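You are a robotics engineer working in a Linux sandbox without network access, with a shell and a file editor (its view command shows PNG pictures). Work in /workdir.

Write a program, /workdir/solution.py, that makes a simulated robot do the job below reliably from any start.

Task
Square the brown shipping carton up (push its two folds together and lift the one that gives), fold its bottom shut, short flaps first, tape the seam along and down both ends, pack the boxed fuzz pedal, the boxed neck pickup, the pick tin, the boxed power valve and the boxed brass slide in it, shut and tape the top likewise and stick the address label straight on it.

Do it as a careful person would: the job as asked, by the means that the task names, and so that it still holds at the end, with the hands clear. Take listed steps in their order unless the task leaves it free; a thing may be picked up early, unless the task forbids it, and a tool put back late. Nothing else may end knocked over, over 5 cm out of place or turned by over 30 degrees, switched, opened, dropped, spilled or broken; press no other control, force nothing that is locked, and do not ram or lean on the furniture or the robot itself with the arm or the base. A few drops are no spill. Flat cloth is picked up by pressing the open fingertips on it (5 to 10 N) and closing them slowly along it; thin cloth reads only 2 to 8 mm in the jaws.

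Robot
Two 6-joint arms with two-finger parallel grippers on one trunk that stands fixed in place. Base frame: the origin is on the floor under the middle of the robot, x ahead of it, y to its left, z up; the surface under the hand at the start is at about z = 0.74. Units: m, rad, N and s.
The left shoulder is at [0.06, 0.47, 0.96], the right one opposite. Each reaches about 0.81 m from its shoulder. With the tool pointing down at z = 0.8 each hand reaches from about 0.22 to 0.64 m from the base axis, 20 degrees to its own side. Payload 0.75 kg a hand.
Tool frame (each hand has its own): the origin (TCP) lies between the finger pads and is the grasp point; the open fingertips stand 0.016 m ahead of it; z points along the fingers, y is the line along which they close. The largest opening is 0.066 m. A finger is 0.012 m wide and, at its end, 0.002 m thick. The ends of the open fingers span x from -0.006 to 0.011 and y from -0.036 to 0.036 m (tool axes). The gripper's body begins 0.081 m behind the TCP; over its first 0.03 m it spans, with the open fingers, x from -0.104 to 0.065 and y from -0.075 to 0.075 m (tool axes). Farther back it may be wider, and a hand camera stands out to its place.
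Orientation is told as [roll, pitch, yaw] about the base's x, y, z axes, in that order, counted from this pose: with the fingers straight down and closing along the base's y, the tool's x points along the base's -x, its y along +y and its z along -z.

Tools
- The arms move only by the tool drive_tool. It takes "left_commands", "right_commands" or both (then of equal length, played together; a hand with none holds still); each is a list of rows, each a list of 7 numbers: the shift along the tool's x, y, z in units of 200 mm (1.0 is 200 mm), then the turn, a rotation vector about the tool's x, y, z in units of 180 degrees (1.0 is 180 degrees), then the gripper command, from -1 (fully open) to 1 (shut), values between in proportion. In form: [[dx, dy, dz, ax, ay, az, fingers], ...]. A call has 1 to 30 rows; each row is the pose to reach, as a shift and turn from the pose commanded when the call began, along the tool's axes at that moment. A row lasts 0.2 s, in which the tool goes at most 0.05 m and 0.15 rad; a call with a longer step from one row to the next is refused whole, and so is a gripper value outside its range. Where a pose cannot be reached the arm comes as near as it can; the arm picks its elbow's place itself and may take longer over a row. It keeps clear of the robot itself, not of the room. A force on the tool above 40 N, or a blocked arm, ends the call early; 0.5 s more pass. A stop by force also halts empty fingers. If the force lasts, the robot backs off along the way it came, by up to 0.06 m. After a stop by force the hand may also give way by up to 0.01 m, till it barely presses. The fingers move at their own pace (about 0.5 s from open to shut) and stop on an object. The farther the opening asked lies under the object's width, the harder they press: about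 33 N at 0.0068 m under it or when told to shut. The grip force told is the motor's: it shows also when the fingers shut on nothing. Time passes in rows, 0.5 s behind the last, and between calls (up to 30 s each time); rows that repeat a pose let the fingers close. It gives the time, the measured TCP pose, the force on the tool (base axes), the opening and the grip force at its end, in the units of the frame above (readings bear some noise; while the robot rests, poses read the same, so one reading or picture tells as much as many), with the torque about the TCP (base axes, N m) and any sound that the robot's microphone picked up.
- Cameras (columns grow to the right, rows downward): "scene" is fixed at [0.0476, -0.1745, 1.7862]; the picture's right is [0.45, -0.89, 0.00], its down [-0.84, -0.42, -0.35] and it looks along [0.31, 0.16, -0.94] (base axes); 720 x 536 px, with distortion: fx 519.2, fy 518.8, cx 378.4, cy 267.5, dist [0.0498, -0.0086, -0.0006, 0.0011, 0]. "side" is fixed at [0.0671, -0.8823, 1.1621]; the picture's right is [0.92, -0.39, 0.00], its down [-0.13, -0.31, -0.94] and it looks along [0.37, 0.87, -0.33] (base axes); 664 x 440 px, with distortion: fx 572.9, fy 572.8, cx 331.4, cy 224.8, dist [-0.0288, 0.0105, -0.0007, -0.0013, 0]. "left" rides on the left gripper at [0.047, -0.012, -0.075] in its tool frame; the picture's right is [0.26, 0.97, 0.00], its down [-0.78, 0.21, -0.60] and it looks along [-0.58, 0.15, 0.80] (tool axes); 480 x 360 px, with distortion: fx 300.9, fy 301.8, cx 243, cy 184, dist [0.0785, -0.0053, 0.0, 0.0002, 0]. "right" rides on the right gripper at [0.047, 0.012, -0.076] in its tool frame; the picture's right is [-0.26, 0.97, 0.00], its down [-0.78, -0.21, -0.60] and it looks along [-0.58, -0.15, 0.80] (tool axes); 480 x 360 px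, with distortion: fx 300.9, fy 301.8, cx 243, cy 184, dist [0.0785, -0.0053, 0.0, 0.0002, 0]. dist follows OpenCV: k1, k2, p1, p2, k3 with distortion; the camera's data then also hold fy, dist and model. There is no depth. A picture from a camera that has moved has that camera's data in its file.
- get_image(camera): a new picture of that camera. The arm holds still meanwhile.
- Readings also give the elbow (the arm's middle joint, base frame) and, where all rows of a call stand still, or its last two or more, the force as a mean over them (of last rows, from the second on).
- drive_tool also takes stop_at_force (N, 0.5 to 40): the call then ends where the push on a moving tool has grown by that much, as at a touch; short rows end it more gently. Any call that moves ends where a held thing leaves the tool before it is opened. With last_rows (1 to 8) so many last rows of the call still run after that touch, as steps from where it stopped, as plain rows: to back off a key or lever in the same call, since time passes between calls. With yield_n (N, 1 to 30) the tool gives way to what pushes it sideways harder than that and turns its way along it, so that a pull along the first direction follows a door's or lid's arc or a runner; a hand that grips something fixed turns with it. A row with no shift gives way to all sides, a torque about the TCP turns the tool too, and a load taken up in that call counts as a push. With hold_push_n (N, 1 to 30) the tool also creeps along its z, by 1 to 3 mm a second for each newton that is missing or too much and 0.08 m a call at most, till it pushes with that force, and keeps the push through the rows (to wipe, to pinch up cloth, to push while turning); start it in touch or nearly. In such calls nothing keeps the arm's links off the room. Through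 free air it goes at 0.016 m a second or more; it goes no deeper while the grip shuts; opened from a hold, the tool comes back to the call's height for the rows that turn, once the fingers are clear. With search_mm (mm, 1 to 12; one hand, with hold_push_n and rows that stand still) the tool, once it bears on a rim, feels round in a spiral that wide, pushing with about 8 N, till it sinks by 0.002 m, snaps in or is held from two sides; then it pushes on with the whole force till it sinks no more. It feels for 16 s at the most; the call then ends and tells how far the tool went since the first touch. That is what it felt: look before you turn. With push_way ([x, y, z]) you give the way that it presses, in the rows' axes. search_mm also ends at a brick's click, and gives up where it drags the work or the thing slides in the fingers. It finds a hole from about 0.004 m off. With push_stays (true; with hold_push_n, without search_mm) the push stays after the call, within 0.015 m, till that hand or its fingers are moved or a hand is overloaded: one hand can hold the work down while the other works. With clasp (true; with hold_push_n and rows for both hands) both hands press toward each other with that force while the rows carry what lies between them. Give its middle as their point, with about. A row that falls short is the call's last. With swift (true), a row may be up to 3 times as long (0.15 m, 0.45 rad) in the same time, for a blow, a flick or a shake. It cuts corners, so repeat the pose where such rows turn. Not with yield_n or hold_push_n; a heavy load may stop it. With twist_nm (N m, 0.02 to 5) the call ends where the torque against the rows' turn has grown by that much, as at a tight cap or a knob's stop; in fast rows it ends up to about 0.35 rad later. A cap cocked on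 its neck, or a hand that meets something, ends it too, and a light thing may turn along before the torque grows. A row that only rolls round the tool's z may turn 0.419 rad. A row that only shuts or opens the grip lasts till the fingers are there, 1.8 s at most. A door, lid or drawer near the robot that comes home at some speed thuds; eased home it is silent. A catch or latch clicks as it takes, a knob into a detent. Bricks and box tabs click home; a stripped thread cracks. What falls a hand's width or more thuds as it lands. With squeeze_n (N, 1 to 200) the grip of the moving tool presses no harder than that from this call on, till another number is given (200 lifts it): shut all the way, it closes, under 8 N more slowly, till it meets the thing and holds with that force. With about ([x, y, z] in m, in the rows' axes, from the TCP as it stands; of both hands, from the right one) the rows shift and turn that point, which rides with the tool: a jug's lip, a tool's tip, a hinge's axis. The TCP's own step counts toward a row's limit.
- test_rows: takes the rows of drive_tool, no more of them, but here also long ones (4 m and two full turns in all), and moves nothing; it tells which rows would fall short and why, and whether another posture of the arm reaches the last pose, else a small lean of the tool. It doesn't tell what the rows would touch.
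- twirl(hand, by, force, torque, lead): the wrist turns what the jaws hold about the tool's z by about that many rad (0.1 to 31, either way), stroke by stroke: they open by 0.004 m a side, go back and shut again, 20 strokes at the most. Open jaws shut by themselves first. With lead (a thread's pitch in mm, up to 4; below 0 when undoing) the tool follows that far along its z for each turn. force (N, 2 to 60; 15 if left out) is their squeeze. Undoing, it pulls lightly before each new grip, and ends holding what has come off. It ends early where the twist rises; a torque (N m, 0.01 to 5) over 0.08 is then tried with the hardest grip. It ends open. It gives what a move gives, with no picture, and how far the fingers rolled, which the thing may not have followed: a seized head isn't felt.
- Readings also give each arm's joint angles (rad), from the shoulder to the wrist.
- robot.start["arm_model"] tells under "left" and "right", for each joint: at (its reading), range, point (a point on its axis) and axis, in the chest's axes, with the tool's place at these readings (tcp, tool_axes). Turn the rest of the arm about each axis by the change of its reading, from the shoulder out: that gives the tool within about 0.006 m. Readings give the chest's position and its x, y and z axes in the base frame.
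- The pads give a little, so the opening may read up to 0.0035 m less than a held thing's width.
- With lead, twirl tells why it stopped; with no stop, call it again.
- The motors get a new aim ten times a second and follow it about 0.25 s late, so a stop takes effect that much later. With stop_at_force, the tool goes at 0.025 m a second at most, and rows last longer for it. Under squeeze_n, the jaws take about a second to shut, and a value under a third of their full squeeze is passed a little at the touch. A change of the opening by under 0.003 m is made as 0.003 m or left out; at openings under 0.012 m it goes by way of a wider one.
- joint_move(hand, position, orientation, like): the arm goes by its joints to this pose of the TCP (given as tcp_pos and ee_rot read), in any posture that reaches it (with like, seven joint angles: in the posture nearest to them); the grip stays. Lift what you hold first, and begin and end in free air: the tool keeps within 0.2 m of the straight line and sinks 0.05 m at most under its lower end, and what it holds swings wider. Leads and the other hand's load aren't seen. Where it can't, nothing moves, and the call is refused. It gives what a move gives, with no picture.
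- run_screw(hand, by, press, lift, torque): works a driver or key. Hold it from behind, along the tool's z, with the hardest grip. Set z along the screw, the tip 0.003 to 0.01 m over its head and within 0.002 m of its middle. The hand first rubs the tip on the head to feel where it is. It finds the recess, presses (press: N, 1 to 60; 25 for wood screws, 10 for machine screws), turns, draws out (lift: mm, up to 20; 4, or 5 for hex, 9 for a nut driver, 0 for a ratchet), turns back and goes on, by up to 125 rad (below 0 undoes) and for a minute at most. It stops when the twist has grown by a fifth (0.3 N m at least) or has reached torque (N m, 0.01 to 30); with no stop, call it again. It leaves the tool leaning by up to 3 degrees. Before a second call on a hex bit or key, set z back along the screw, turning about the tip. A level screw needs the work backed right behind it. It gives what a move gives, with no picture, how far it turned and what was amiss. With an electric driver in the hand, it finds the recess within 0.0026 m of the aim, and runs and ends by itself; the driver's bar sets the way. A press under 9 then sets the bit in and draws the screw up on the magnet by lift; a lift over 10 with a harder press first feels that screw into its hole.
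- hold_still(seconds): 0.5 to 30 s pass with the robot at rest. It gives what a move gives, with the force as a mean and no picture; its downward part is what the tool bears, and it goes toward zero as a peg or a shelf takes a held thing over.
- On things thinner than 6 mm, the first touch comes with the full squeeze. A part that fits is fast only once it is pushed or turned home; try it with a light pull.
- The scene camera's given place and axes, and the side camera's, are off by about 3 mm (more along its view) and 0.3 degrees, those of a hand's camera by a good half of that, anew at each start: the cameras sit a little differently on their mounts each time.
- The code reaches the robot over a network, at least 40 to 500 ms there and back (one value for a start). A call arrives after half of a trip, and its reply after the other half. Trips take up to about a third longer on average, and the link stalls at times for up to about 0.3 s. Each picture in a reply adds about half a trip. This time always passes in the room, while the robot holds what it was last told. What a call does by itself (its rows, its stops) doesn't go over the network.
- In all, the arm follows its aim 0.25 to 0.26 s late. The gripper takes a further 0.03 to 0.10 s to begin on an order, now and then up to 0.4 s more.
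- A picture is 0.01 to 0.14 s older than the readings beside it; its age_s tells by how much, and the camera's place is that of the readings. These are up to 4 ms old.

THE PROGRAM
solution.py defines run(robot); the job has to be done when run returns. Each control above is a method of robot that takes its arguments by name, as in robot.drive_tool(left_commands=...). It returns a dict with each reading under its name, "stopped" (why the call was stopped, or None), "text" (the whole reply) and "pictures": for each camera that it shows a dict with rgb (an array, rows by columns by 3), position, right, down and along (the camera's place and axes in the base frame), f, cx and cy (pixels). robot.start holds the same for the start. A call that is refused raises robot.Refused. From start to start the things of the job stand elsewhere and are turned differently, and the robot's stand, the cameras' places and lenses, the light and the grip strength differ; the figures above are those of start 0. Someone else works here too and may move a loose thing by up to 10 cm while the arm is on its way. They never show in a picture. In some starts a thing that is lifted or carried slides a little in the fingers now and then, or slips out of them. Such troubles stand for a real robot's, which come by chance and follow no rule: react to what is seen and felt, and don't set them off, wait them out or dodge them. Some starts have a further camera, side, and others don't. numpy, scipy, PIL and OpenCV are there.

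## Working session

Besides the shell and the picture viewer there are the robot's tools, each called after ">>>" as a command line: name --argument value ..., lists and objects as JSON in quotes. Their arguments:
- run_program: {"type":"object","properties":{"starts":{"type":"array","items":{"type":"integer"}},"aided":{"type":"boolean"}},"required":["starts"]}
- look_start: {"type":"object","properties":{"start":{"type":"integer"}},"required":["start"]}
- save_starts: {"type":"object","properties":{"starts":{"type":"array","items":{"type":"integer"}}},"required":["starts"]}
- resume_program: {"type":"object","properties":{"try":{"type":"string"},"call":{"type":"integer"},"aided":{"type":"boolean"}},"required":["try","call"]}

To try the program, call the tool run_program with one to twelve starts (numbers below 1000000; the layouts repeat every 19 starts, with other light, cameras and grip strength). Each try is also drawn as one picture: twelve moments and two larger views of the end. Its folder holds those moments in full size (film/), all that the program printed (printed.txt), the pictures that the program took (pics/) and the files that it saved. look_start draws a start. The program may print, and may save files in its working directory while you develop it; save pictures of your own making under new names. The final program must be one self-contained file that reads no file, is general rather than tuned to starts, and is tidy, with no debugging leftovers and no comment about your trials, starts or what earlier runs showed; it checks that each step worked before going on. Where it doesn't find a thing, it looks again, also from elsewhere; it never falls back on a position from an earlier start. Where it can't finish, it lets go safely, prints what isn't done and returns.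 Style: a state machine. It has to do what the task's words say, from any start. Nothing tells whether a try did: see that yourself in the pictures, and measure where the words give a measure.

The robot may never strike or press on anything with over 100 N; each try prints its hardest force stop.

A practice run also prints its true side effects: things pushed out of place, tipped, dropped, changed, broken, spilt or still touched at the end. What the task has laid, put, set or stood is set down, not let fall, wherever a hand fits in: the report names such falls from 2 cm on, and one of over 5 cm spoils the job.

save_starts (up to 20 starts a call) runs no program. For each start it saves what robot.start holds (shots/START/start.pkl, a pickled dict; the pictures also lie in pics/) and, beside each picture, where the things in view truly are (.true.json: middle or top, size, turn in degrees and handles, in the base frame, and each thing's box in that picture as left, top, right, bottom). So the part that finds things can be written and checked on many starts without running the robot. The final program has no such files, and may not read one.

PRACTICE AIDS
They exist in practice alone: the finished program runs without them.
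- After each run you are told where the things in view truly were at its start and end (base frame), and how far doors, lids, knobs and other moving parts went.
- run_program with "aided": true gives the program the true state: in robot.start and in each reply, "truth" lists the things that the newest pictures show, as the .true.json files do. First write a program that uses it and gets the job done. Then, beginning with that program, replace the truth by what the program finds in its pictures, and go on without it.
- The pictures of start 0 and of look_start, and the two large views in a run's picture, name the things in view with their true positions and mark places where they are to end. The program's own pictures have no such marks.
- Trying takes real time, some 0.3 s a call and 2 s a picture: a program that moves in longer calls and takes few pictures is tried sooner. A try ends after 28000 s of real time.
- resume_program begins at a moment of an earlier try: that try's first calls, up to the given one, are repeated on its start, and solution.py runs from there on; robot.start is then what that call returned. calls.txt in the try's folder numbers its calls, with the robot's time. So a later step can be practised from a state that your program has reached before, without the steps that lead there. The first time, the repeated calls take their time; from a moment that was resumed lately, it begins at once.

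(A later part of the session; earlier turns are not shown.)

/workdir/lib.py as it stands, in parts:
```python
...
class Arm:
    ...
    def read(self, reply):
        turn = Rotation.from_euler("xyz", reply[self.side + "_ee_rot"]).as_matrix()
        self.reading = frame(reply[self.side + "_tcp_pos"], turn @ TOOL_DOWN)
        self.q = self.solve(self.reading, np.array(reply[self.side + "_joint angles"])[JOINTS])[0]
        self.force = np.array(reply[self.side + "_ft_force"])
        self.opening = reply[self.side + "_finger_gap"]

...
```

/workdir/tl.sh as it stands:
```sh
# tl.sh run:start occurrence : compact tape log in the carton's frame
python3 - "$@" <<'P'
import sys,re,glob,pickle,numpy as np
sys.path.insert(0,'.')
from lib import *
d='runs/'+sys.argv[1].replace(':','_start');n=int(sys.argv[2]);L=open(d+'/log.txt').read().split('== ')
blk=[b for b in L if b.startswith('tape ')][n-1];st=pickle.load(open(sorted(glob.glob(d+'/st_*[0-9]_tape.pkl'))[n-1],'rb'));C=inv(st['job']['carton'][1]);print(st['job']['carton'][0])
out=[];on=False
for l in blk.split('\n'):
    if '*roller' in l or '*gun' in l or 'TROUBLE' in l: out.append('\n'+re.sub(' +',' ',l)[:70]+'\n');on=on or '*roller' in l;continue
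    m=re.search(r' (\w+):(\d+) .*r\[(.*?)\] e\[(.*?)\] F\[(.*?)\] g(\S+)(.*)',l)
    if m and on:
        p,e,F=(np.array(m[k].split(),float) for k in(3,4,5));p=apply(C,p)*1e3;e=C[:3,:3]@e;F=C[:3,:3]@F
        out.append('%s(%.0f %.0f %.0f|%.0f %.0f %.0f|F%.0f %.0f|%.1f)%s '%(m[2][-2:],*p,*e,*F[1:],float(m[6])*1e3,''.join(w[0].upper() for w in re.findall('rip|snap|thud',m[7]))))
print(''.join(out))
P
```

```bash
cd /workdir && for s in 39 40 41 42 44 45 46 51; do n=$(grep -c "^== tape" runs/099_start$s/log.txt); for k in $(seq $n); do echo -n "$s.$k "; bash tl.sh 099:$s $k | python3 -c "
import sys,re
t=sys.stdin.read();o=t[:3]+' '
for m in re.finditer(r'\*roller (\S+) q (\S+) (\S+)|(\d\d)\((\S+) (\S+) (\S+)\|.*?\|(\d+\.\d)\)(\w*)|(TROUBLE)',t):
    if m[1]: o+=' [%s] '%m[1]
    elif m[10]: o+=' FAIL'
    elif m[4]=='92': o+=('%s/%.0f%s '%(m[5],float(m[8]),m[9]) if m[9] else '.')
    elif not o.endswith('| '): o+='| '
print(o)"; done; done
```

```text
39.1 bot  [7] | 16/22R ...16/24R ...13/25R |  [8] 9/22R .10/22R 9/22R 11/22R 9/22R 9/22R 9/22R 8/22R 8/22R 7/22R | 29/22R ...29/23R ...31/24R | 
39.2 top  [4] | 21/22R ...19/24R ...19/25R |  [15] 5/22R .5/22R 4/22R 4/22R 3/22R 4/22R 3/22R 3/22R 3/22R 2/22R | 23/22R 22/23R ...25/24R ....27/26SRS | 
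40.1 bot  [5] | .23/24R ..19/26R ...19/28R |  [11] 8/22R .5/22R 7/22R 7/22R 6/22R 6/22R 7/22R 7/22R 6/22R 6/22R | 28/24R ..32/28R ...42/29R ..38/29S .......| 
40.2 top  [1] | ................. FAIL
40.3 top  [5] | .........9/30R .11/30R 12/30R |  [17] -5/22R -7/23R ........ FAIL
40.4 top  [6] | .19/24R ..17/27R ..14/28R |  [12] 4/22R .3/22R 3/22R 3/22R 3/22R 2/22R 2/22R 2/22R 2/22R 2/22R | ...29/27R .........33/29R | 
41.1 bot  [7] | .......15/27R .......12/29R 14/29R .|  [13] ........... FAIL
41.2 bot  [14] | 13/23R ...11/26R ...9/27R |  [7] 2/22R .1/22R 1/22R 2/22R 2/22R 1/22R 1/22R 0/22R 1/22R 1/22R | .24/24R .26/26R .......36/28R .34/28SRS | 
41.3 top  [6] | 21/23R .................. FAIL
41.4 top  [4] | .........9/29R .11/29R 11/29R |  [18] -1/22R ..-4/22R -4/22R -4/22R -4/22R -4/22R -5/22R -4/22R -5/22R -4/22R | 16/23R ..20/27R 21/27R ..21/28SRS | 
42.1 bot  [3] | .22/23R ..19/26R ...18/27R |  [11] 12/22R .9/22R 9/22R 9/22R 9/22R 9/22R 8/22R 7/22R 7/22R 6/22R | ...31/27R ...........36/29S ..27/29RS | 
42.2 top  FAIL
42.3 top  [5] | .........11/29R .12/29R 11/29R |  [15] 1/22R ..-1/22R -1/22R -1/22R -1/22R -3/22R -1/22R -2/22R -1/22R -2/22R | ...23/28R ........25/29R | 
44.1 bot  [1] | .....22/27R ..21/28R .20/28R |  [15] 6/22R .6/22R 7/22R 6/22R 7/22R 6/22R 7/22R 5/22R 5/22R 7/22R | ...32/27R 33/28R ..34/28S ......| 
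44.2 top  [3] | ..........10/29R 13/29R 13/29R |  [16] 1/22R ..-2/22R -2/22R -1/22R -2/22R -2/22R -2/22R -3/22R -3/22R -3/22R | ...26/28R 25/28R 26/28S ..21/28RS | 
45.1 bot  [-0] | 24/22R ...21/25R ...22/26R |  [10] 15/22R .15/22R 14/22R 15/22R 14/22R 15/22R 14/22R 12/22R 12/22R 12/22R | .35/23R .....38/26S 37/26RS .........| 
45.2 top  [9] | 18/23R ...13/26R ...12/27R |  [11] 4/22R .5/22R 4/22R 3/22R 3/22R 2/22R 2/22R 1/22R 2/22R 1/22R | .24/24R .26/26R 27/26R 27/26R | 
46.1 bot  [10] | 14/22R ...12/26R ...12/26R .|  [3] 12/22R .12/22R 11/22R 11/22R 11/22R 10/22R 9/22R 9/22R 10/22R 10/22R | 30/23R ..32/26R .33/26S .....28/28R .30/28S .....| 
46.2 top  [6] | 19/23R ...16/26R ...14/27R |  [13] 4/22R .2/22R 3/22R 3/22R 3/22R 3/22R 1/22R 1/22R 0/22R -1/22R ...| 19/25RSR 22/26SR 21/26R 22/27S ............ FAIL
46.3 top  [-3] | 26/23R ...24/26R ..24/26R .|  [19] 10/22R .8/22R 8/22R 8/22R 9/22R 8/22R 8/22R 6/22R 8/22R 7/22R | 29/22R ..29/25R ..30/26R 30/27S ........| 
51.1 bot  [0] | 23/22R ...23/24R ...20/25R .|  [14] 8/22R .8/22R 8/22R 9/22R 9/22R 9/22R 7/22R 7/22R 7/22R 8/22R | 28/22R 29/23R ....32/25R 32/26S ...........| 
51.2 top  [1] | 26/22R .............13/28R 16/28R |  [21] -3/22R ..-6/22R -4/22R -5/22R -4/22R -4/22R -5/22R .-7/22R -4/22R -6/22R ...| 14/24R .16/25R .17/25R 18/25SR | 
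```

```bash
cd /workdir; ls; wc -l src/*; ls runs | tail -12
```

```text
an1.py
an2.py
an3.py
an4.py
build.py
cal1.pkl
cal11.pkl
crop.py
dry.py
ed.py
ed1.py
ev.py
ev2.py
ev3.py
ev4.py
exp
f2.pkl
g2.pkl
kin.py
last.sh
layouts.pkl
lg.sh
lib.py
mont.py
off.py
old
pics
rl.sh
runs
s1.pkl
shots
sm.sh
solution.py
src
start0
t1.pkl
t1.py
t10a.pkl
t10b.pkl
t10c.pkl
t13a.pkl
t13b.pkl
t2.py
t3.py
t4.py
t8a.pkl
tc.py
tl.sh
tools.py
tp.py
tr.py
u1a.pkl
u1b.pkl
u2a.pkl
u2b.pkl
v
vis.py
vl.sh
  106 src/a_geom.py
  320 src/b_arm.py
   84 src/c_view.py
   90 src/d_calib.py
   31 src/e_things.py
  149 src/f1_edges.py
  216 src/f2_sight.py
  113 src/g_poses.py
  686 src/h_job.py
   18 src/i_run.py
 1813 total
095_start38
096_start38
097_start38
098_start38
099_start39
099_start40
099_start41
099_start42
099_start44
099_start45
099_start46
099_start51
```

```bash
cd /workdir; cat src/h_job.py | head -520
```

```text
# ---------------------------------------------------------------- the job

LOOK_ROUND = [(0.34, -0.69, 2.46, 0.05, 1.23, -0.14), (-0.04, -0.39, 2.25, 0.02, 1.01, -1.54),
              (0.36, 0.27, 1.58, 0.19, 1.40, -1.08), (0.69, 0.16, 1.85, -0.58, 0.58, -0.18),
              (0.64, 0.21, 1.73, 0.55, 0.67, 0.37), (0.79, 0.23, 1.62, -0.13, 0.88, 0.36),
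              (1.15, -0.07, 2.02, -0.27, 1.49, 1.00), (1.09, -0.05, 1.94, -0.29, 1.02, 2.39),
              (0.93, -0.33, 2.17, -0.02, 1.04, 1.65)]
TAPING_YAW = 65 * DEG
# The force (N) between the folds at each angle (degrees) of the opening carton.
SQUARING = ((2, 8), (4, 17), (7, 21), (11, 21), (16, 17), (23, 12), (32, 8), (45, 6), (60, 5), (75, 4), (90, 4))
# Shifts of the viewpoint for looking again, and from the tray to the parts of the bench where a lost box may lie.
ASIDES = [vec(x, y, 0) for x, y in ((0, 0), (-0.04, 0.05), (0.04, -0.05), (-0.04, -0.05), (0.04, 0.05))]
ROUND_TRAY = [vec(x, y, 0) for x, y in ((0, 0), (0.05, -0.05), (-0.08, -0.12), (-0.08, 0.12), (0.12, 0.12), (0.12, -0.2))]


def down(**forces):
    return {side: -Z * force for side, force in forces.items()}


def seek(look, asides=ASIDES):
    """Looks from one place after another, till what is sought is seen."""
    for aside in asides:
        try:
            return look(aside)
        except (Unseen, OutOfReach) as trouble:
            last = trouble
    raise Unseen(last)


class Job:
    """The state machine: each state does one step and returns the next state."""

    def __init__(self, robot):
        self.body = Body(robot)
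        self.left, self.right = self.body.left, self.body.right
        self.sight = Sight(self.body)
        self.tray = self.spots = self.gun = self.gun_home = self.carton = self.expected = self.taken_from = None
        self.folded, self.strips, self.taped = set(), collections.Counter(), set()      # by stance
        self.to_pack, self.heights, self.label = list(PACKING), dict.fromkeys((None, *PACKING), 0), "unused"
        self.load = {}      # for a hand that holds something: the state that deals with it after a mishap

    def expect(self, stance, pose, **shape):
        self.expected = Carton(stance, flat_frame(*pose[:2, 3], LEVELS[stance], yaw_of(pose)), **shape)
        return self.inspect

    def placed(self, spot, across=0.02, along=0.02, turn=10):
        miss = inv(self.spots[spot]) @ self.carton.pose
        return abs(miss[0, 3]) < across and abs(miss[1, 3]) < along and abs(yaw_of(miss)) < turn * DEG

    def watching(self, aside):
        """Both hands up where their cameras look at the carton from either side."""
        target = np.minimum(self.expected.pose[:3, 3] + aside, (0.45, 9, 0.86))
        return [arm.peering(leaning(arm.sign * Y, 25, arm.sign * X), target, 0.47 - (target[2] - TABLE) / 5)
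                for arm in (self.left, self.right)]

    def look_at_carton(self, aside):
        self.body.swing(*self.watching(aside), openings={side: OPENING for side in SIDES if side not in self.load})
        possible = {stance: SHUT if stance in self.taped else CREASED if stance in self.folded else UPRIGHT
                    for stance in (("bottom", "side", "top") if self.taped else ("tube", "bottom"))}
        return self.sight.carton(self.expected._replace(pose=shifted(self.expected.pose, 2 * aside)), possible)

    # ------------------------------------------------------------ looking and deciding

    def survey(self):
        """Looks round to calibrate the arms, and lays out the work spots between the tray and the tape gun."""
        body = self.body
        body.swing(*(leaning(Y, 0, Y, (0.27, sign * 0.58, 1.06)) for sign in (1, -1)),
                   openings=dict(left=OPENING, right=OPENING))
        views = [body.look("scene")]
        for angles in LOOK_ROUND:
            body.swing(vec(*angles), vec(*angles))
            views += [body.look(side) for side in SIDES]
        calibrate(body, views)
        self.tray, self.gun = seek(lambda aside: self.sight.station(views, 2 * aside))
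        x, y = self.tray[:2, 3]
        middle = max(0.38, x - 0.06), np.clip(0, y - 0.375, y - 0.255), TABLE
        self.spots = {"flat": flat_frame(max(0.325, x - 0.09), y - 0.305, TABLE, 0),
                      "bottom": flat_frame(*middle, 0), "taping": flat_frame(*middle, TAPING_YAW),
                      "top": flat_frame(max(0.335, x - 0.11), min(0.06, y - 0.256), TABLE, 0)}
        return self.expect("tube", flat_frame(x, y - 0.325, TABLE, 0), rack=2)

    def inspect(self):
        """Looks at the carton and goes on with the step that it is ready for."""
        self.carton = self.expected = seek(self.look_at_carton)
        stance, _, rack, (near, far, _) = self.carton
        if stance == "tube":
            if rack > 68:
                return self.stand_up
            return self.square if rack > 10 or self.placed("flat", 0.015, 0.006, 3) else self.centre
        if stance == "side":
            return self.set_upright
        if min(near, far) > 36:
            self.folded.add(stance)
        if self.strips[stance] > 1 or self.strips[stance] and self.sight.tape_on(self.carton):
            self.taped.add(stance)
        if stance in self.taped:
            if stance == "top":
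                return self.see_to_label
            return self.lay_down if self.placed("bottom") else self.turn_back
        if stance in self.folded:
            return self.tape if self.placed("taping", 0.015, 0.015, 6) else self.turn_to_tape
        if stance == "bottom" and abs(rack - 90) > 5.5 or not (
                self.placed(stance, 0.04, 0.04, 17) if max(near, far) < -15 else self.placed(stance)):
            return self.true_up
        if stance == "top" and self.to_pack:
            return self.take_good if max(near, far) < -22 else self.spread
        return self.spread if near > 15 or 15 < far < 36 else self.fold

    def see_to_label(self):
        if "right" in self.load:
            return self.stick_label
        if self.label == "unused":
            return self.take_label if self.placed("taping", 0.025, 0.025, 10) else self.turn_to_tape
        if self.label == "laid":
            return self.press_label
        if self.sight.label_on(self.carton.pose @ LABEL_PLACE):
            self.label = "straight"
        return self.report

    def recover(self):
        """Backs the hands off what they touch, and sees to what they hold before anything else."""
        for arm in (self.left, self.right):
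            arm.resync()
        for side, arm in sorted(self.body.arms.items(), key=lambda item: item[0] in self.load):
            with contextlib.suppress(Trouble):
                if side not in self.load:
                    self.body.fingers(arm, arm.opening + 0.012)
                    self.body.line(**{side: arm.aim @ frame((0, 0, -0.05))}, speed=0.06)
            with contextlib.suppress(Trouble):
                rise = Z * np.clip(1.06 - arm.aim[2, 3], 0.02, 0.25)
                self.body.line(**{side: [shifted(arm.aim, rise * 0.7), shifted(arm.aim, rise + arm.sign * Y * 0.08)]},
                               speed=0.1)
        return next(iter(self.load.values()), self.inspect if self.spots else self.survey)

    def give_up(self):
        """Puts back what the hands hold, or else sets it down where it is, and draws them clear."""
        for side in list(self.load):
            arm = self.body.arms[side]
            with contextlib.suppress(Trouble):
                self.load[side]()
            if self.load.pop(side, None):
                with contextlib.suppress(Trouble):
                    self.body.lower(arm, shifted(arm.aim, Z * (TABLE - arm.tip[2])))
            arm.carry()
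        self.recover()
        return self.report

    def report(self):
        steps = {"squaring the carton": self.carton and self.carton.stance != "tube",
                 "shutting and taping the bottom": "bottom" in self.taped,
                 "packing the " + ", ".join(self.to_pack): not self.to_pack,
                 "shutting and taping the top": "top" in self.taped,
                 "sticking the label on straight": self.label == "straight"}
        undone = [step for step, done in steps.items() if not done]
        print("Not done: " + "; ".join(undone) + "." if undone else "The carton is packed, taped and labelled.")

    # ------------------------------------------------------------ erecting

    def centre(self):
        """Slides the flat carton to the middle between the tray and the tape gun."""
        body, flat, goal = self.body, self.carton.pose, self.spots["flat"]

        def on_top(carton, lift=0.0):
            return [leaning(sign * Y, 24, Y, apply(carton, (0, sign * 0.115, 0.009 + lift))) for sign in (1, -1)]

        body.swing(*on_top(flat, 0.09), openings=dict(left=0, right=0))
        self.sight.check_unmoved(self.carton)
        body.both(on_top(flat, 0.02), free=True)
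        body.both(on_top(flat), speed=0.05, rows=4, pushes=down(left=4, right=4))
        body.both(*(on_top(blend(flat, goal, t)) for t in (0.25, 0.5, 0.75, 1)), speed=0.08,
                  pushes=down(left=4, right=4))
        body.both(on_top(goal, 0.02), on_top(goal, 0.09), free=True)
        return self.expect("tube", goal, rack=2)

    def square(self):
        """Pushes the folds together, lifts the right one, and leans the tube over so that it stays square."""
        body, start = self.body, self.carton.rack if self.carton.rack > 6 else 2
        flat = self.carton.pose @ frame((np.clip(self.gun[0, 3] - 0.042 - self.carton.pose[0, 3], -0.035, 0), 0, 0))
        along, fork = flat[:3, 1], 0.026
        half, rise = LONG + 0.07 * np.cos(start * DEG), 0.14 * np.sin(start * DEG) - 0.005

        def hands(y_left, z_left, y_right, z_right, opening=0.0, lean=22):
            return flat @ at_fold(y_left, z_left, lean), flat @ at_fold(y_right, z_right, -15, opening)

        def apart(by, z):
            return hands(half + by, z, -half - by, z + rise)

        body.swing(*apart(0.01, 0.12), openings=dict(left=0, right=0))
        body.both(apart(0.01, 0.06), free=True)
        self.sight.check_unmoved(self.carton)
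        body.both(apart(0.01, 0.012), speed=0.1, free=True)
        body.both(apart(0.01, -0.003), speed=0.03)
        low = self.left.tip[2] - TABLE + 0.0025
        high = self.right.tip[2] - TABLE + 0.0078 if start == 2 else rise + 0.005
        body.both(hands(half + 0.01, low + 0.004, -half - 0.01, high + 0.012), speed=0.05, free=True)
        body.both(hands(half + 0.008, low + 0.003, -half - 0.007, high + 0.008, fork), speed=0.05, free=True,
                  openings=dict(right=fork))
        body.both(hands(half + 0.007, low, -half - 0.006, high, fork), speed=0.02, free=True)
        body.settle(0.0007)
        fork = self.right.opening
        body.both(hands(half - 0.002, low, -half + 0.006, high, fork), speed=0.02)
        y_left = apply(inv(flat), self.left.tip)[1]
        y_right = apply(inv(flat) @ self.right.pose, (0, -fork / 2, TIP))[1]

        def open_to(angle, force):
            """Tells how far the left fold has been pushed in, and by how much the folds hold the hands apart."""
            cos, sin = np.cos(angle * DEG), np.sin(angle * DEG)
            inward, downward = unit(vec(0.2 + 0.14 * cos, 0.14 * sin)) * force
            closed = np.cos(start * DEG) - cos
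            body.both(hands(y_left - 0.12 * closed, low + np.interp(angle, (7, 32), (0, 0.004)),
                            y_right + 0.02 * closed, high - rise + 0.14 * sin - 0.005,
                            fork, np.interp(angle, (55, 88), (22, 43))), speed=0.08, rows=3,
                      pushes=dict(left=-along * inward, right=along * inward - Z * downward))
            return closed, (self.left.miss - self.right.miss) @ along

        for angle, force in (step for step in SQUARING if step[0] >= start):
            for harder in (force, 23, 27, 30):
                closed, stuck = open_to(angle, harder)
                if angle > 35 or stuck < angle / 5000:
                    break
            else:
                open_to(start, 5)
                body.both(apart(0.01, 0.012), speed=0.05)
                raise Trouble("the carton does not open")
        top = flat @ at_fold(y_right + 0.02 * closed, high - rise + 0.139, 4, fork)
        body.line(right=top, rows=5, pushes=dict(right=along - Z * 7))
        body.line(left=[shifted(self.left.aim, along * 0.02 + Z * 0.03), shifted(self.left.aim, along * 0.09 + Z * 0.2)],
                  free=True)

        def over(angle):
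            hand = turned(top, flat[:3, 0] * (angle - 88) * DEG / 2, apply(top, Z * TIP))
            return shifted(hand, 0.14 * (along * (np.cos(88 * DEG) - np.cos(angle * DEG)) + Z * (np.sin(angle * DEG) - 1)))

        body.line(right=[over(94), over(100)], speed=0.06, pushes=dict(right=along * 2 - Z * 3))
        body.line(right=[over(angle) for angle in range(106, 137, 6)], speed=0.06, pushes=dict(right=along * 2 - Z * 3))
        body.line(right=[shifted(self.right.pose, Z * 0.03 - along * 0.02),
                         shifted(self.right.pose, Z * 0.09 - along * 0.1)], speed=0.05)
        return self.expect("tube", self.carton.pose @ frame((0, y_left - 0.12 * closed - LONG - 0.016, 0)), rack=79)

    def tip_over(self, core, outline, point, opening, roll, tilt, turn, goal):
        """Clasps the carton by its ends, gives it a quarter turn about its seam and sets it down at a goal."""
        body, drift = self.body, np.zeros((2, 3))

        def hands(pose, out=0.0, lift=0.0):
            return [shifted(pose @ hand, Z * lift - off) for hand, off in zip(prongs(point, roll, tilt, out), drift)]

        def tipped(share):
            pose = blend(core, goal, share) @ frame(axes=rot(Y * turn * DEG * share))
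            return shifted(pose, Z * (TABLE - apply(pose, outline)[:, 2].min()))

        def squeeze(pose, force):
            return dict(left=-pose[:3, 1] * force, right=pose[:3, 1] * force)

        body.swing(*(arm.posture(hand, -1) for arm, hand in zip((self.left, self.right), hands(core, 0.09, 0.2))),
                   openings=dict(left=opening, right=opening))
        body.both(hands(core, 0.045, 0.1), free=True)
        self.sight.check_unmoved(self.carton)
        body.both(hands(core, 0.022), free=True)
        body.settle()
        body.both(hands(core), speed=0.03, pushes=squeeze(core, 2))
        body.both(hands(core), rows=3, pushes=squeeze(core, 7))
        drift[:, 0] = self.left.miss[0], self.right.miss[0]
        body.both(hands(core), rows=3, pushes=squeeze(core, 8))
        body.both(*(hands(tipped(share), lift=0.015) for share in np.linspace(0, 1, 7)), pushes=squeeze(goal, 8))
        body.both(hands(tipped(1), lift=-0.002), speed=0.04, pushes=squeeze(goal, 6))
        body.both(hands(tipped(1), 0.02), speed=0.05, free=True)
        body.both(hands(tipped(1), 0.04, 0.03), hands(tipped(1), 0.09, 0.18), free=True)

    def stand_up(self):
        """Stands the squared tube on its top flaps."""
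        core = self.carton.pose @ frame((0, -0.03 / np.tan(self.carton.rack * DEG), WIDE + BOARD))
        outline = [(x * (DEEP + FLAP), 0, z * (WIDE + BOARD)) for x in (1, -1) for z in (1, -1)]
        self.tip_over(core, outline, vec(0, 0, 0.036), OPENING, -45, 11.5, 90, self.spots["bottom"])
        return self.expect("bottom", self.spots["bottom"], rack=87)

    def lay_down(self):
        """Lays the carton on its side, the taped bottom toward the robot."""
        outline = [(x * (WIDE + BOARD), 0, z) for x in (1, -1) for z in (DEEP + BOARD, -DEEP - FLAP)]
        self.tip_over(self.carton.pose @ frame((0, 0, -DEEP)), outline, vec(0.039, 0, 0), OPENING, 45, 15, -90,
                      self.spots["bottom"])
        return self.expect("side", self.spots["bottom"])

    def set_upright(self):
        outline = [(x, 0, z * (WIDE + BOARD)) for x in (-DEEP - BOARD, DEEP + FLAP) for z in (1, -1)]
        self.tip_over(self.carton.pose @ frame((0, 0, WIDE + BOARD)), outline, vec(0.033, 0, 0.047), 0.044, 60, 17, -90,
                      self.spots["top"])
        return self.expect("top", self.spots["top"])

    def turn(self, spot, diagonal=1, squeeze=0.001):
        """Brings the standing carton to a spot by two of its upright edges."""
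        body, stand = self.body, self.carton.pose
        goal = shifted(self.spots[spot], Z * (stand[2, 3] - TABLE))
        wide = 0.025 + 0.05 * abs(np.cos(self.carton.rack * DEG))
        body.swing(*at_corners(stand, diagonal, wide, 0.07), openings=dict(left=0.04, right=0.04))
        self.sight.check_unmoved(self.carton)
        body.both(at_corners(stand, diagonal, wide), free=True)
        body.settle()
        body.both(at_corners(stand, diagonal, -squeeze), speed=0.05)
        body.both(*(at_corners(blend(stand, goal, share), diagonal, -squeeze) for share in np.linspace(0, 1, 9)[1:]),
                  speed=0.12)
        body.both(at_corners(goal, diagonal, 0.02), at_corners(goal, diagonal, 0.02, 0.09), free=True)
        return self.expect(self.carton.stance, goal, flaps=self.carton.flaps)

    def true_up(self):
        """Squares the standing carton by its long diagonal and sets it straight."""
        if self.carton.rack < 87 and abs(yaw_of(self.carton.pose)) < 30 * DEG:
            return self.turn(self.carton.stance, -1, 0.005)
        return self.turn(self.carton.stance)

    def turn_to_tape(self):
        return self.turn("taping")

    def turn_back(self):
        return self.turn("bottom")

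    # ------------------------------------------------------------ closing

    def move(self, left=(), right=(), **options):
        """Takes the hands through poses given in the carton's frame."""
        self.body.line(*([self.carton.pose @ hand for hand in path] or None for path in (left, right)), **options)

    def push_long_flap(self, sign, start):
        """The right hand folds the far (1) or near (-1) long flap flat, and stays on it."""
        body, move, inward = self.body, self.move, -sign * self.carton.pose[:3, 0]
        behind = on_long_flap(sign, start, 0.012)
        move(right=[shifted(behind, Z * 0.045 - Y * 0.07), shifted(behind, Z * 0.045)], free=True)
        body.settle(0.002, sides=["right"])
        move(right=[behind], speed=0.08, free=True)
        for end, push in ((10, inward * 4), (35, inward * 5 - Z * 2), (60, inward * 3 - Z * 4), (92, -Z * 7)):
            if end > start:
                move(right=[on_long_flap(sign, angle) for angle in np.linspace(start, end, 4)], speed=0.06,
                     pushes=dict(right=push))
                start = end
            if self.right.miss[2] > 0.02:
                raise Trouble("the long flap jams")

    def fold_short_flaps(self):
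        """Folds the short flaps in, both at once so that the carton stays put, and keeps them down with one hand."""
        body, move, stand = self.body, self.move, self.carton.pose

        def hands(angle, lift=0.0):
            return [stand @ on_short_flap(sign, angle, lift) for sign in (1, -1)]

        body.swing(*(shifted(hand, Z * 0.06) for hand in hands(0, 0.06)), openings=dict(left=0, right=0))
        self.sight.check_unmoved(self.carton)
        body.both(hands(0, 0.025), free=True)
        body.settle()
        body.both(*(hands(angle) for angle in np.linspace(0, 104, 9)), speed=0.08, pushes=down(left=3, right=3))
        if max(self.left.miss[2], self.right.miss[2]) > 0.015:
            raise Trouble("the short flaps do not go down")
        move([on_short_flap(1, 80, 0.003), on_short_flap(1, 50, 0.02), shifted(spanning(45, 0.015), Z * 0.015)],
             openings=dict(left=[0, 0, OPENING]), speed=0.12, free=True)
        body.settle(0.002, sides=["left"])
        move([spanning(angle) for angle in (50, 65, 80, 90, 98)], speed=0.08, pushes=down(left=3))
        move(right=[on_short_flap(-1, 80, 0.005), shifted(on_short_flap(-1, 70, 0.02), Z * 0.04 - Y * 0.05)], speed=0.08)

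    def fold(self):
        """Folds the far long flap over the short ones and holds it down while the near one is folded."""
        body, move, (stance, stand, _, (near, far, _)) = self.body, self.move, self.carton
        if far < 36:
            self.fold_short_flaps()
        else:
            body.swing(shifted(stand @ spanning(98), Z * 0.12), shifted(stand @ on_long_flap(1, far), Z * 0.1 - Y * 0.07),
                       openings=dict(left=OPENING, right=0))
        self.push_long_flap(1, far)
        holding = touching(leaning(Y, 25, Y, (0.035, 0.045, 0)), Z)
        move([shifted(spanning(98), (0, 0.01, 0.03)), shifted(holding, (-0.03, 0.02, 0.06)), shifted(holding, Z * 0.04)],
             openings=dict(left=[OPENING, 0, 0]), speed=0.1, free=True, squeeze_n=200)
        body.fingers(self.left, 0, rows=2)
        body.settle(0.002, sides=["left"])
        move([holding], speed=0.06, pushes=down(left=9))
        move(right=[shifted(on_long_flap(1, 90), Z * 0.04), shifted(on_long_flap(1, 90), Z * 0.07 - Y * 0.09)], free=True)
        self.push_long_flap(-1, near)
        move([shifted(holding, by) for by in ((0.01, 0, 0.03), (0.03, 0, 0.06), (0, 0.1, 0.1))],
             [on_long_flap(-1, 60, 0.003), on_long_flap(-1, 40, 0.02), shifted(on_long_flap(-1, 40, 0.02), Z * 0.05 - Y * 0.09)],
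             speed=0.1, free=True)
        return self.expect(stance, stand, flaps=CREASED)

    # ------------------------------------------------------------ taping

    def gun_way(self, gun):
        """The hand's poses from the grip, leaning as little as its wrist allows, up to where the gun is in the air."""
        for roll in range(6, 26, 2):
            grip = turned(GUN_GRIP, X * roll * DEG, GUN_GRIP[:3, 3] * (1, 1, 0))
            with contextlib.suppress(OutOfReach):
                q = self.right.posture(gun @ grip, -1)
                if q[3] < 0 and self.right.slack(q) > 0.02:
                    way = [gun @ gun_on_nose(share) @ grip for share in (0, 0.1, 0.25, 0.4, 0.6, 0.8, 1)]
                    return way + [shifted(turned(way[-1], -Z * 10 * DEG, way[-1][:3, 3]), Z * 0.22)]
        raise OutOfReach("the tape gun is out of reach")

    def look_for_gun(self, aside):
        guess, arm = shifted(self.gun, aside), self.right
        looking = turned(GUN_GRIP, X * 20 * DEG, Z * 0)
        self.body.swing(right=arm.posture(arm.peering(looking, guess[:3, 3], 0.3), -1))
        return self.sight.gun(guess)

    def take_gun(self):
        """Grips the handle as deep as the bench allows and tips the gun up over its nose."""
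        body, arm = self.body, self.right
        self.gun = seek(self.look_for_gun)
        if self.gun_home is None:
            self.gun_home = self.gun
        way = self.gun_way(self.gun)
        body.line(right=way[0] @ frame((0, 0, -0.07)), openings=dict(right=0.04), free=True)
        body.settle(sides=["right"])
        body.line(right=way[0], speed=0.08, free=True)
        body.settle(sides=["right"])
        body.fingers(arm, 0, rows=5, squeeze_n=200)
        if abs(arm.opening - HANDLE) > 0.004:
            raise Trouble("the tape gun's handle is not in the grip")
        self.load["right"] = self.return_gun
        arm.carry(2.5, apply(inv(GUN_GRIP), (-0.047, 0, 0)), apply(inv(GUN_GRIP), ROLLER))
        body.line(right=way[1:-1], speed=0.1, holding=True)
        arm.carry(4.5, apply(inv(GUN_GRIP), (0.02, 0, 0)), arm.point)
        body.line(right=way[-1], speed=0.12, holding=True)

    def return_gun(self):
        """Stands the gun on its nose where it lay, and lets it sink on its side."""
        body, arm, way = self.body, self.right, self.gun_way(shifted(self.gun_home, -Y * 0.005))
        if arm.opening < HANDLE / 2:
            arm.carry()
            del self.load["right"]
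            raise Trouble("the tape gun has slipped out")
        body.line(right=[way[-1], shifted(way[-2], Z * 0.02)], speed=0.12)
        body.line(right=way[-2], speed=0.05)
        arm.carry(2.5, apply(inv(GUN_GRIP), (-0.047, 0, 0)), arm.point)
        body.line(right=way[-3::-1], speed=0.1)
        arm.carry()
        del self.load["right"]
        body.fingers(arm, 0.04, rows=4)
        body.line(right=[way[0] @ frame((0, 0, -0.05)), shifted(way[2], Z * 0.17)], speed=0.1, free=True)
        return self.inspect

    def tape(self):
        """Holds the flaps shut and runs the gun up the far end, along the seam and down the near end."""
        body, stand = self.body, self.carton.pose
        along = stand[:3, 1]
        end, top = LONG + 0.0015 + ROLLER_RADIUS, 0.0015 + ROLLER_RADIUS
        astride = stand @ touching(leaning(Y, 42, X, (0, 0.075, 0)), Z)
        beside = stand @ touching(leaning(X, 38, Y, (0.057, 0.02, 0)), Z)
        body.swing(left=[shifted(astride, Z * 0.14 + along * 0.03), shifted(astride, Z * 0.07)],
                   openings=dict(left=OPENING))
        self.sight.check_unmoved(self.carton)
        body.settle(sides=["left"])
        body.line(left=[shifted(astride, Z * 0.04), astride], speed=0.06, openings=dict(left=[OPENING, 0.04]),
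                  pushes=down(left=8))
        self.take_gun()

        def roll(*places, push=Z * 0, twist=0.0, aside=0.0, speed=0.08, **options):
            body.line(right=[stand @ shifted(taping(roller + Y * twist, *place), X * aside) for place in places],
                      pushes=dict(right=stand[:3, :3] @ push), holding=True, speed=speed, **options)

        def hover(place):
            roll(place, speed=0.12, free=True)
            body.settle(0.002, sides=["right"])

        def line_up(place):
            """Holds the roller over the seam, and sees from the other hand how far it hangs to the side."""
            hover(place)
            roller[2] -= self.sight.roller(stand, arm.pose @ inv(GUN_GRIP) @ frame(roller - ROLLER))

        def press(place, normal, push, aside=0.0):
            """Rolls to a place on a face, and learns where the roller is from how the hand is held off."""
            face = (stand @ taping(roller, *place) @ inv(GUN_GRIP))[:3, :3].T @ stand[:3, :3] @ normal
            give = np.sign(face[1]) * TWIST
            for _ in range(4):
                twist = give * (arm.opening - shut)
                roll(place, push=push, twist=twist, aside=aside, speed=0.05, rows=2)
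                proud = arm.miss @ stand[:3, :3] @ normal
                roller[:2] -= face[:2] * np.clip(proud + face[1] * (give * (arm.opening - shut) - twist), -0.008, 0.008)
                if abs(proud) < 0.002:
                    break

        def lay(normal, way, *places):
            """Presses the tape on stretch by stretch, harder wherever it is not heard to come off the roll."""
            force, lead, silent = 6, 0.0, 0
            for place in places:
                body.sounds = []
                for more, on, aside in ((0, 0, 0), (0.7, 0.007, 0), (1, -0.005, 0.008), (1, 0.003, -0.008), (2, 0.01, 0)):
                    press(np.add(place, (*way[1:] * (lead + on), 0, 0)), normal, way - normal * (force + more), aside)
                    if "rip" in body.sounds:
                        force, lead, silent = min(7, force + more), np.clip(lead + on * 0.7, -0.007, 0.007), 0
                        roller[2] += aside / 2
                        break
                else:
                    silent += 1
                if silent > 1:
                    raise Trouble("the tape does not take")

        arm, roller, shut = self.right, ROLLER.copy(), self.right.opening
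        ready = stand @ taping(roller, -0.085, 0.05 + LEVELS["bottom"] - stand[2, 3], 86)
        body.line(right=shifted(ready, -stand[:3, 0] * 0.1), speed=0.12, holding=True)
        line_up((-0.085, top + 0.025, 86))
        roll((-0.085, top + 0.02, 86), aside=-0.045)
        press((-0.085, top, 86), Z, -Z * 3, -0.045)
        roll((-0.085, top + 0.015, 86), (-0.135, top + 0.015, 90), speed=0.12, aside=-0.045)
        hover((-0.135, -0.043, 92))
        probed = roller.copy()
        lay(-Y, Z, *((-end, z, 86 - 140 * z, 0) for z in (-0.043, -0.023, -0.004)))
        roll((-end - 0.006, -0.004, 86), (-end - 0.006, top + 0.02, 80))
        roller[1] = (roller[1] + probed[1]) / 2
        line_up((-0.094, top + 0.02, 76))
        lay(Z, Y, *((y, top, 76, 0) for y in np.linspace(-0.094, -0.01, 5)))
        self.expect(self.carton.stance, stand, flaps=SHUT)
        body.line(left=shifted(astride, Z * 0.03 + along * 0.02), speed=0.06)
        body.swing(left=[shifted(astride, Z * 0.07 + along * 0.06 + stand[:3, 0] * 0.1),
                         shifted(beside, Z * 0.04 + stand[:3, 0] * 0.03)])
        body.line(left=shifted(beside, Z * 0.015), free=True)
        body.settle(sides=["left"])
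        body.line(left=beside, speed=0.05, pushes=down(left=10))
        lay(Z, Y, *((y, top, 76 - 120 * y, 0) for y in np.linspace(0.011, 0.092, 5)))
        roll((0.095, top + 0.012, 62), (end + 0.015, top + 0.012, 40))
        hover((end + 0.015, -0.006, 31, 8))
        lay(Y, -Z, *((end, z, 31 - 50 * z, 8) for z in (-0.006, -0.026, -0.045)))
        self.strips[self.carton.stance] += 1
        roll((0.135, -0.04, 35, 8), (0.15, 0.03, 45), (0.15, 0.1, 55), speed=0.1)
        body.line(left=[shifted(beside, Z * 0.04), shifted(beside, Z * 0.12 + stand[:3, 0] * 0.18)], free=True)
```

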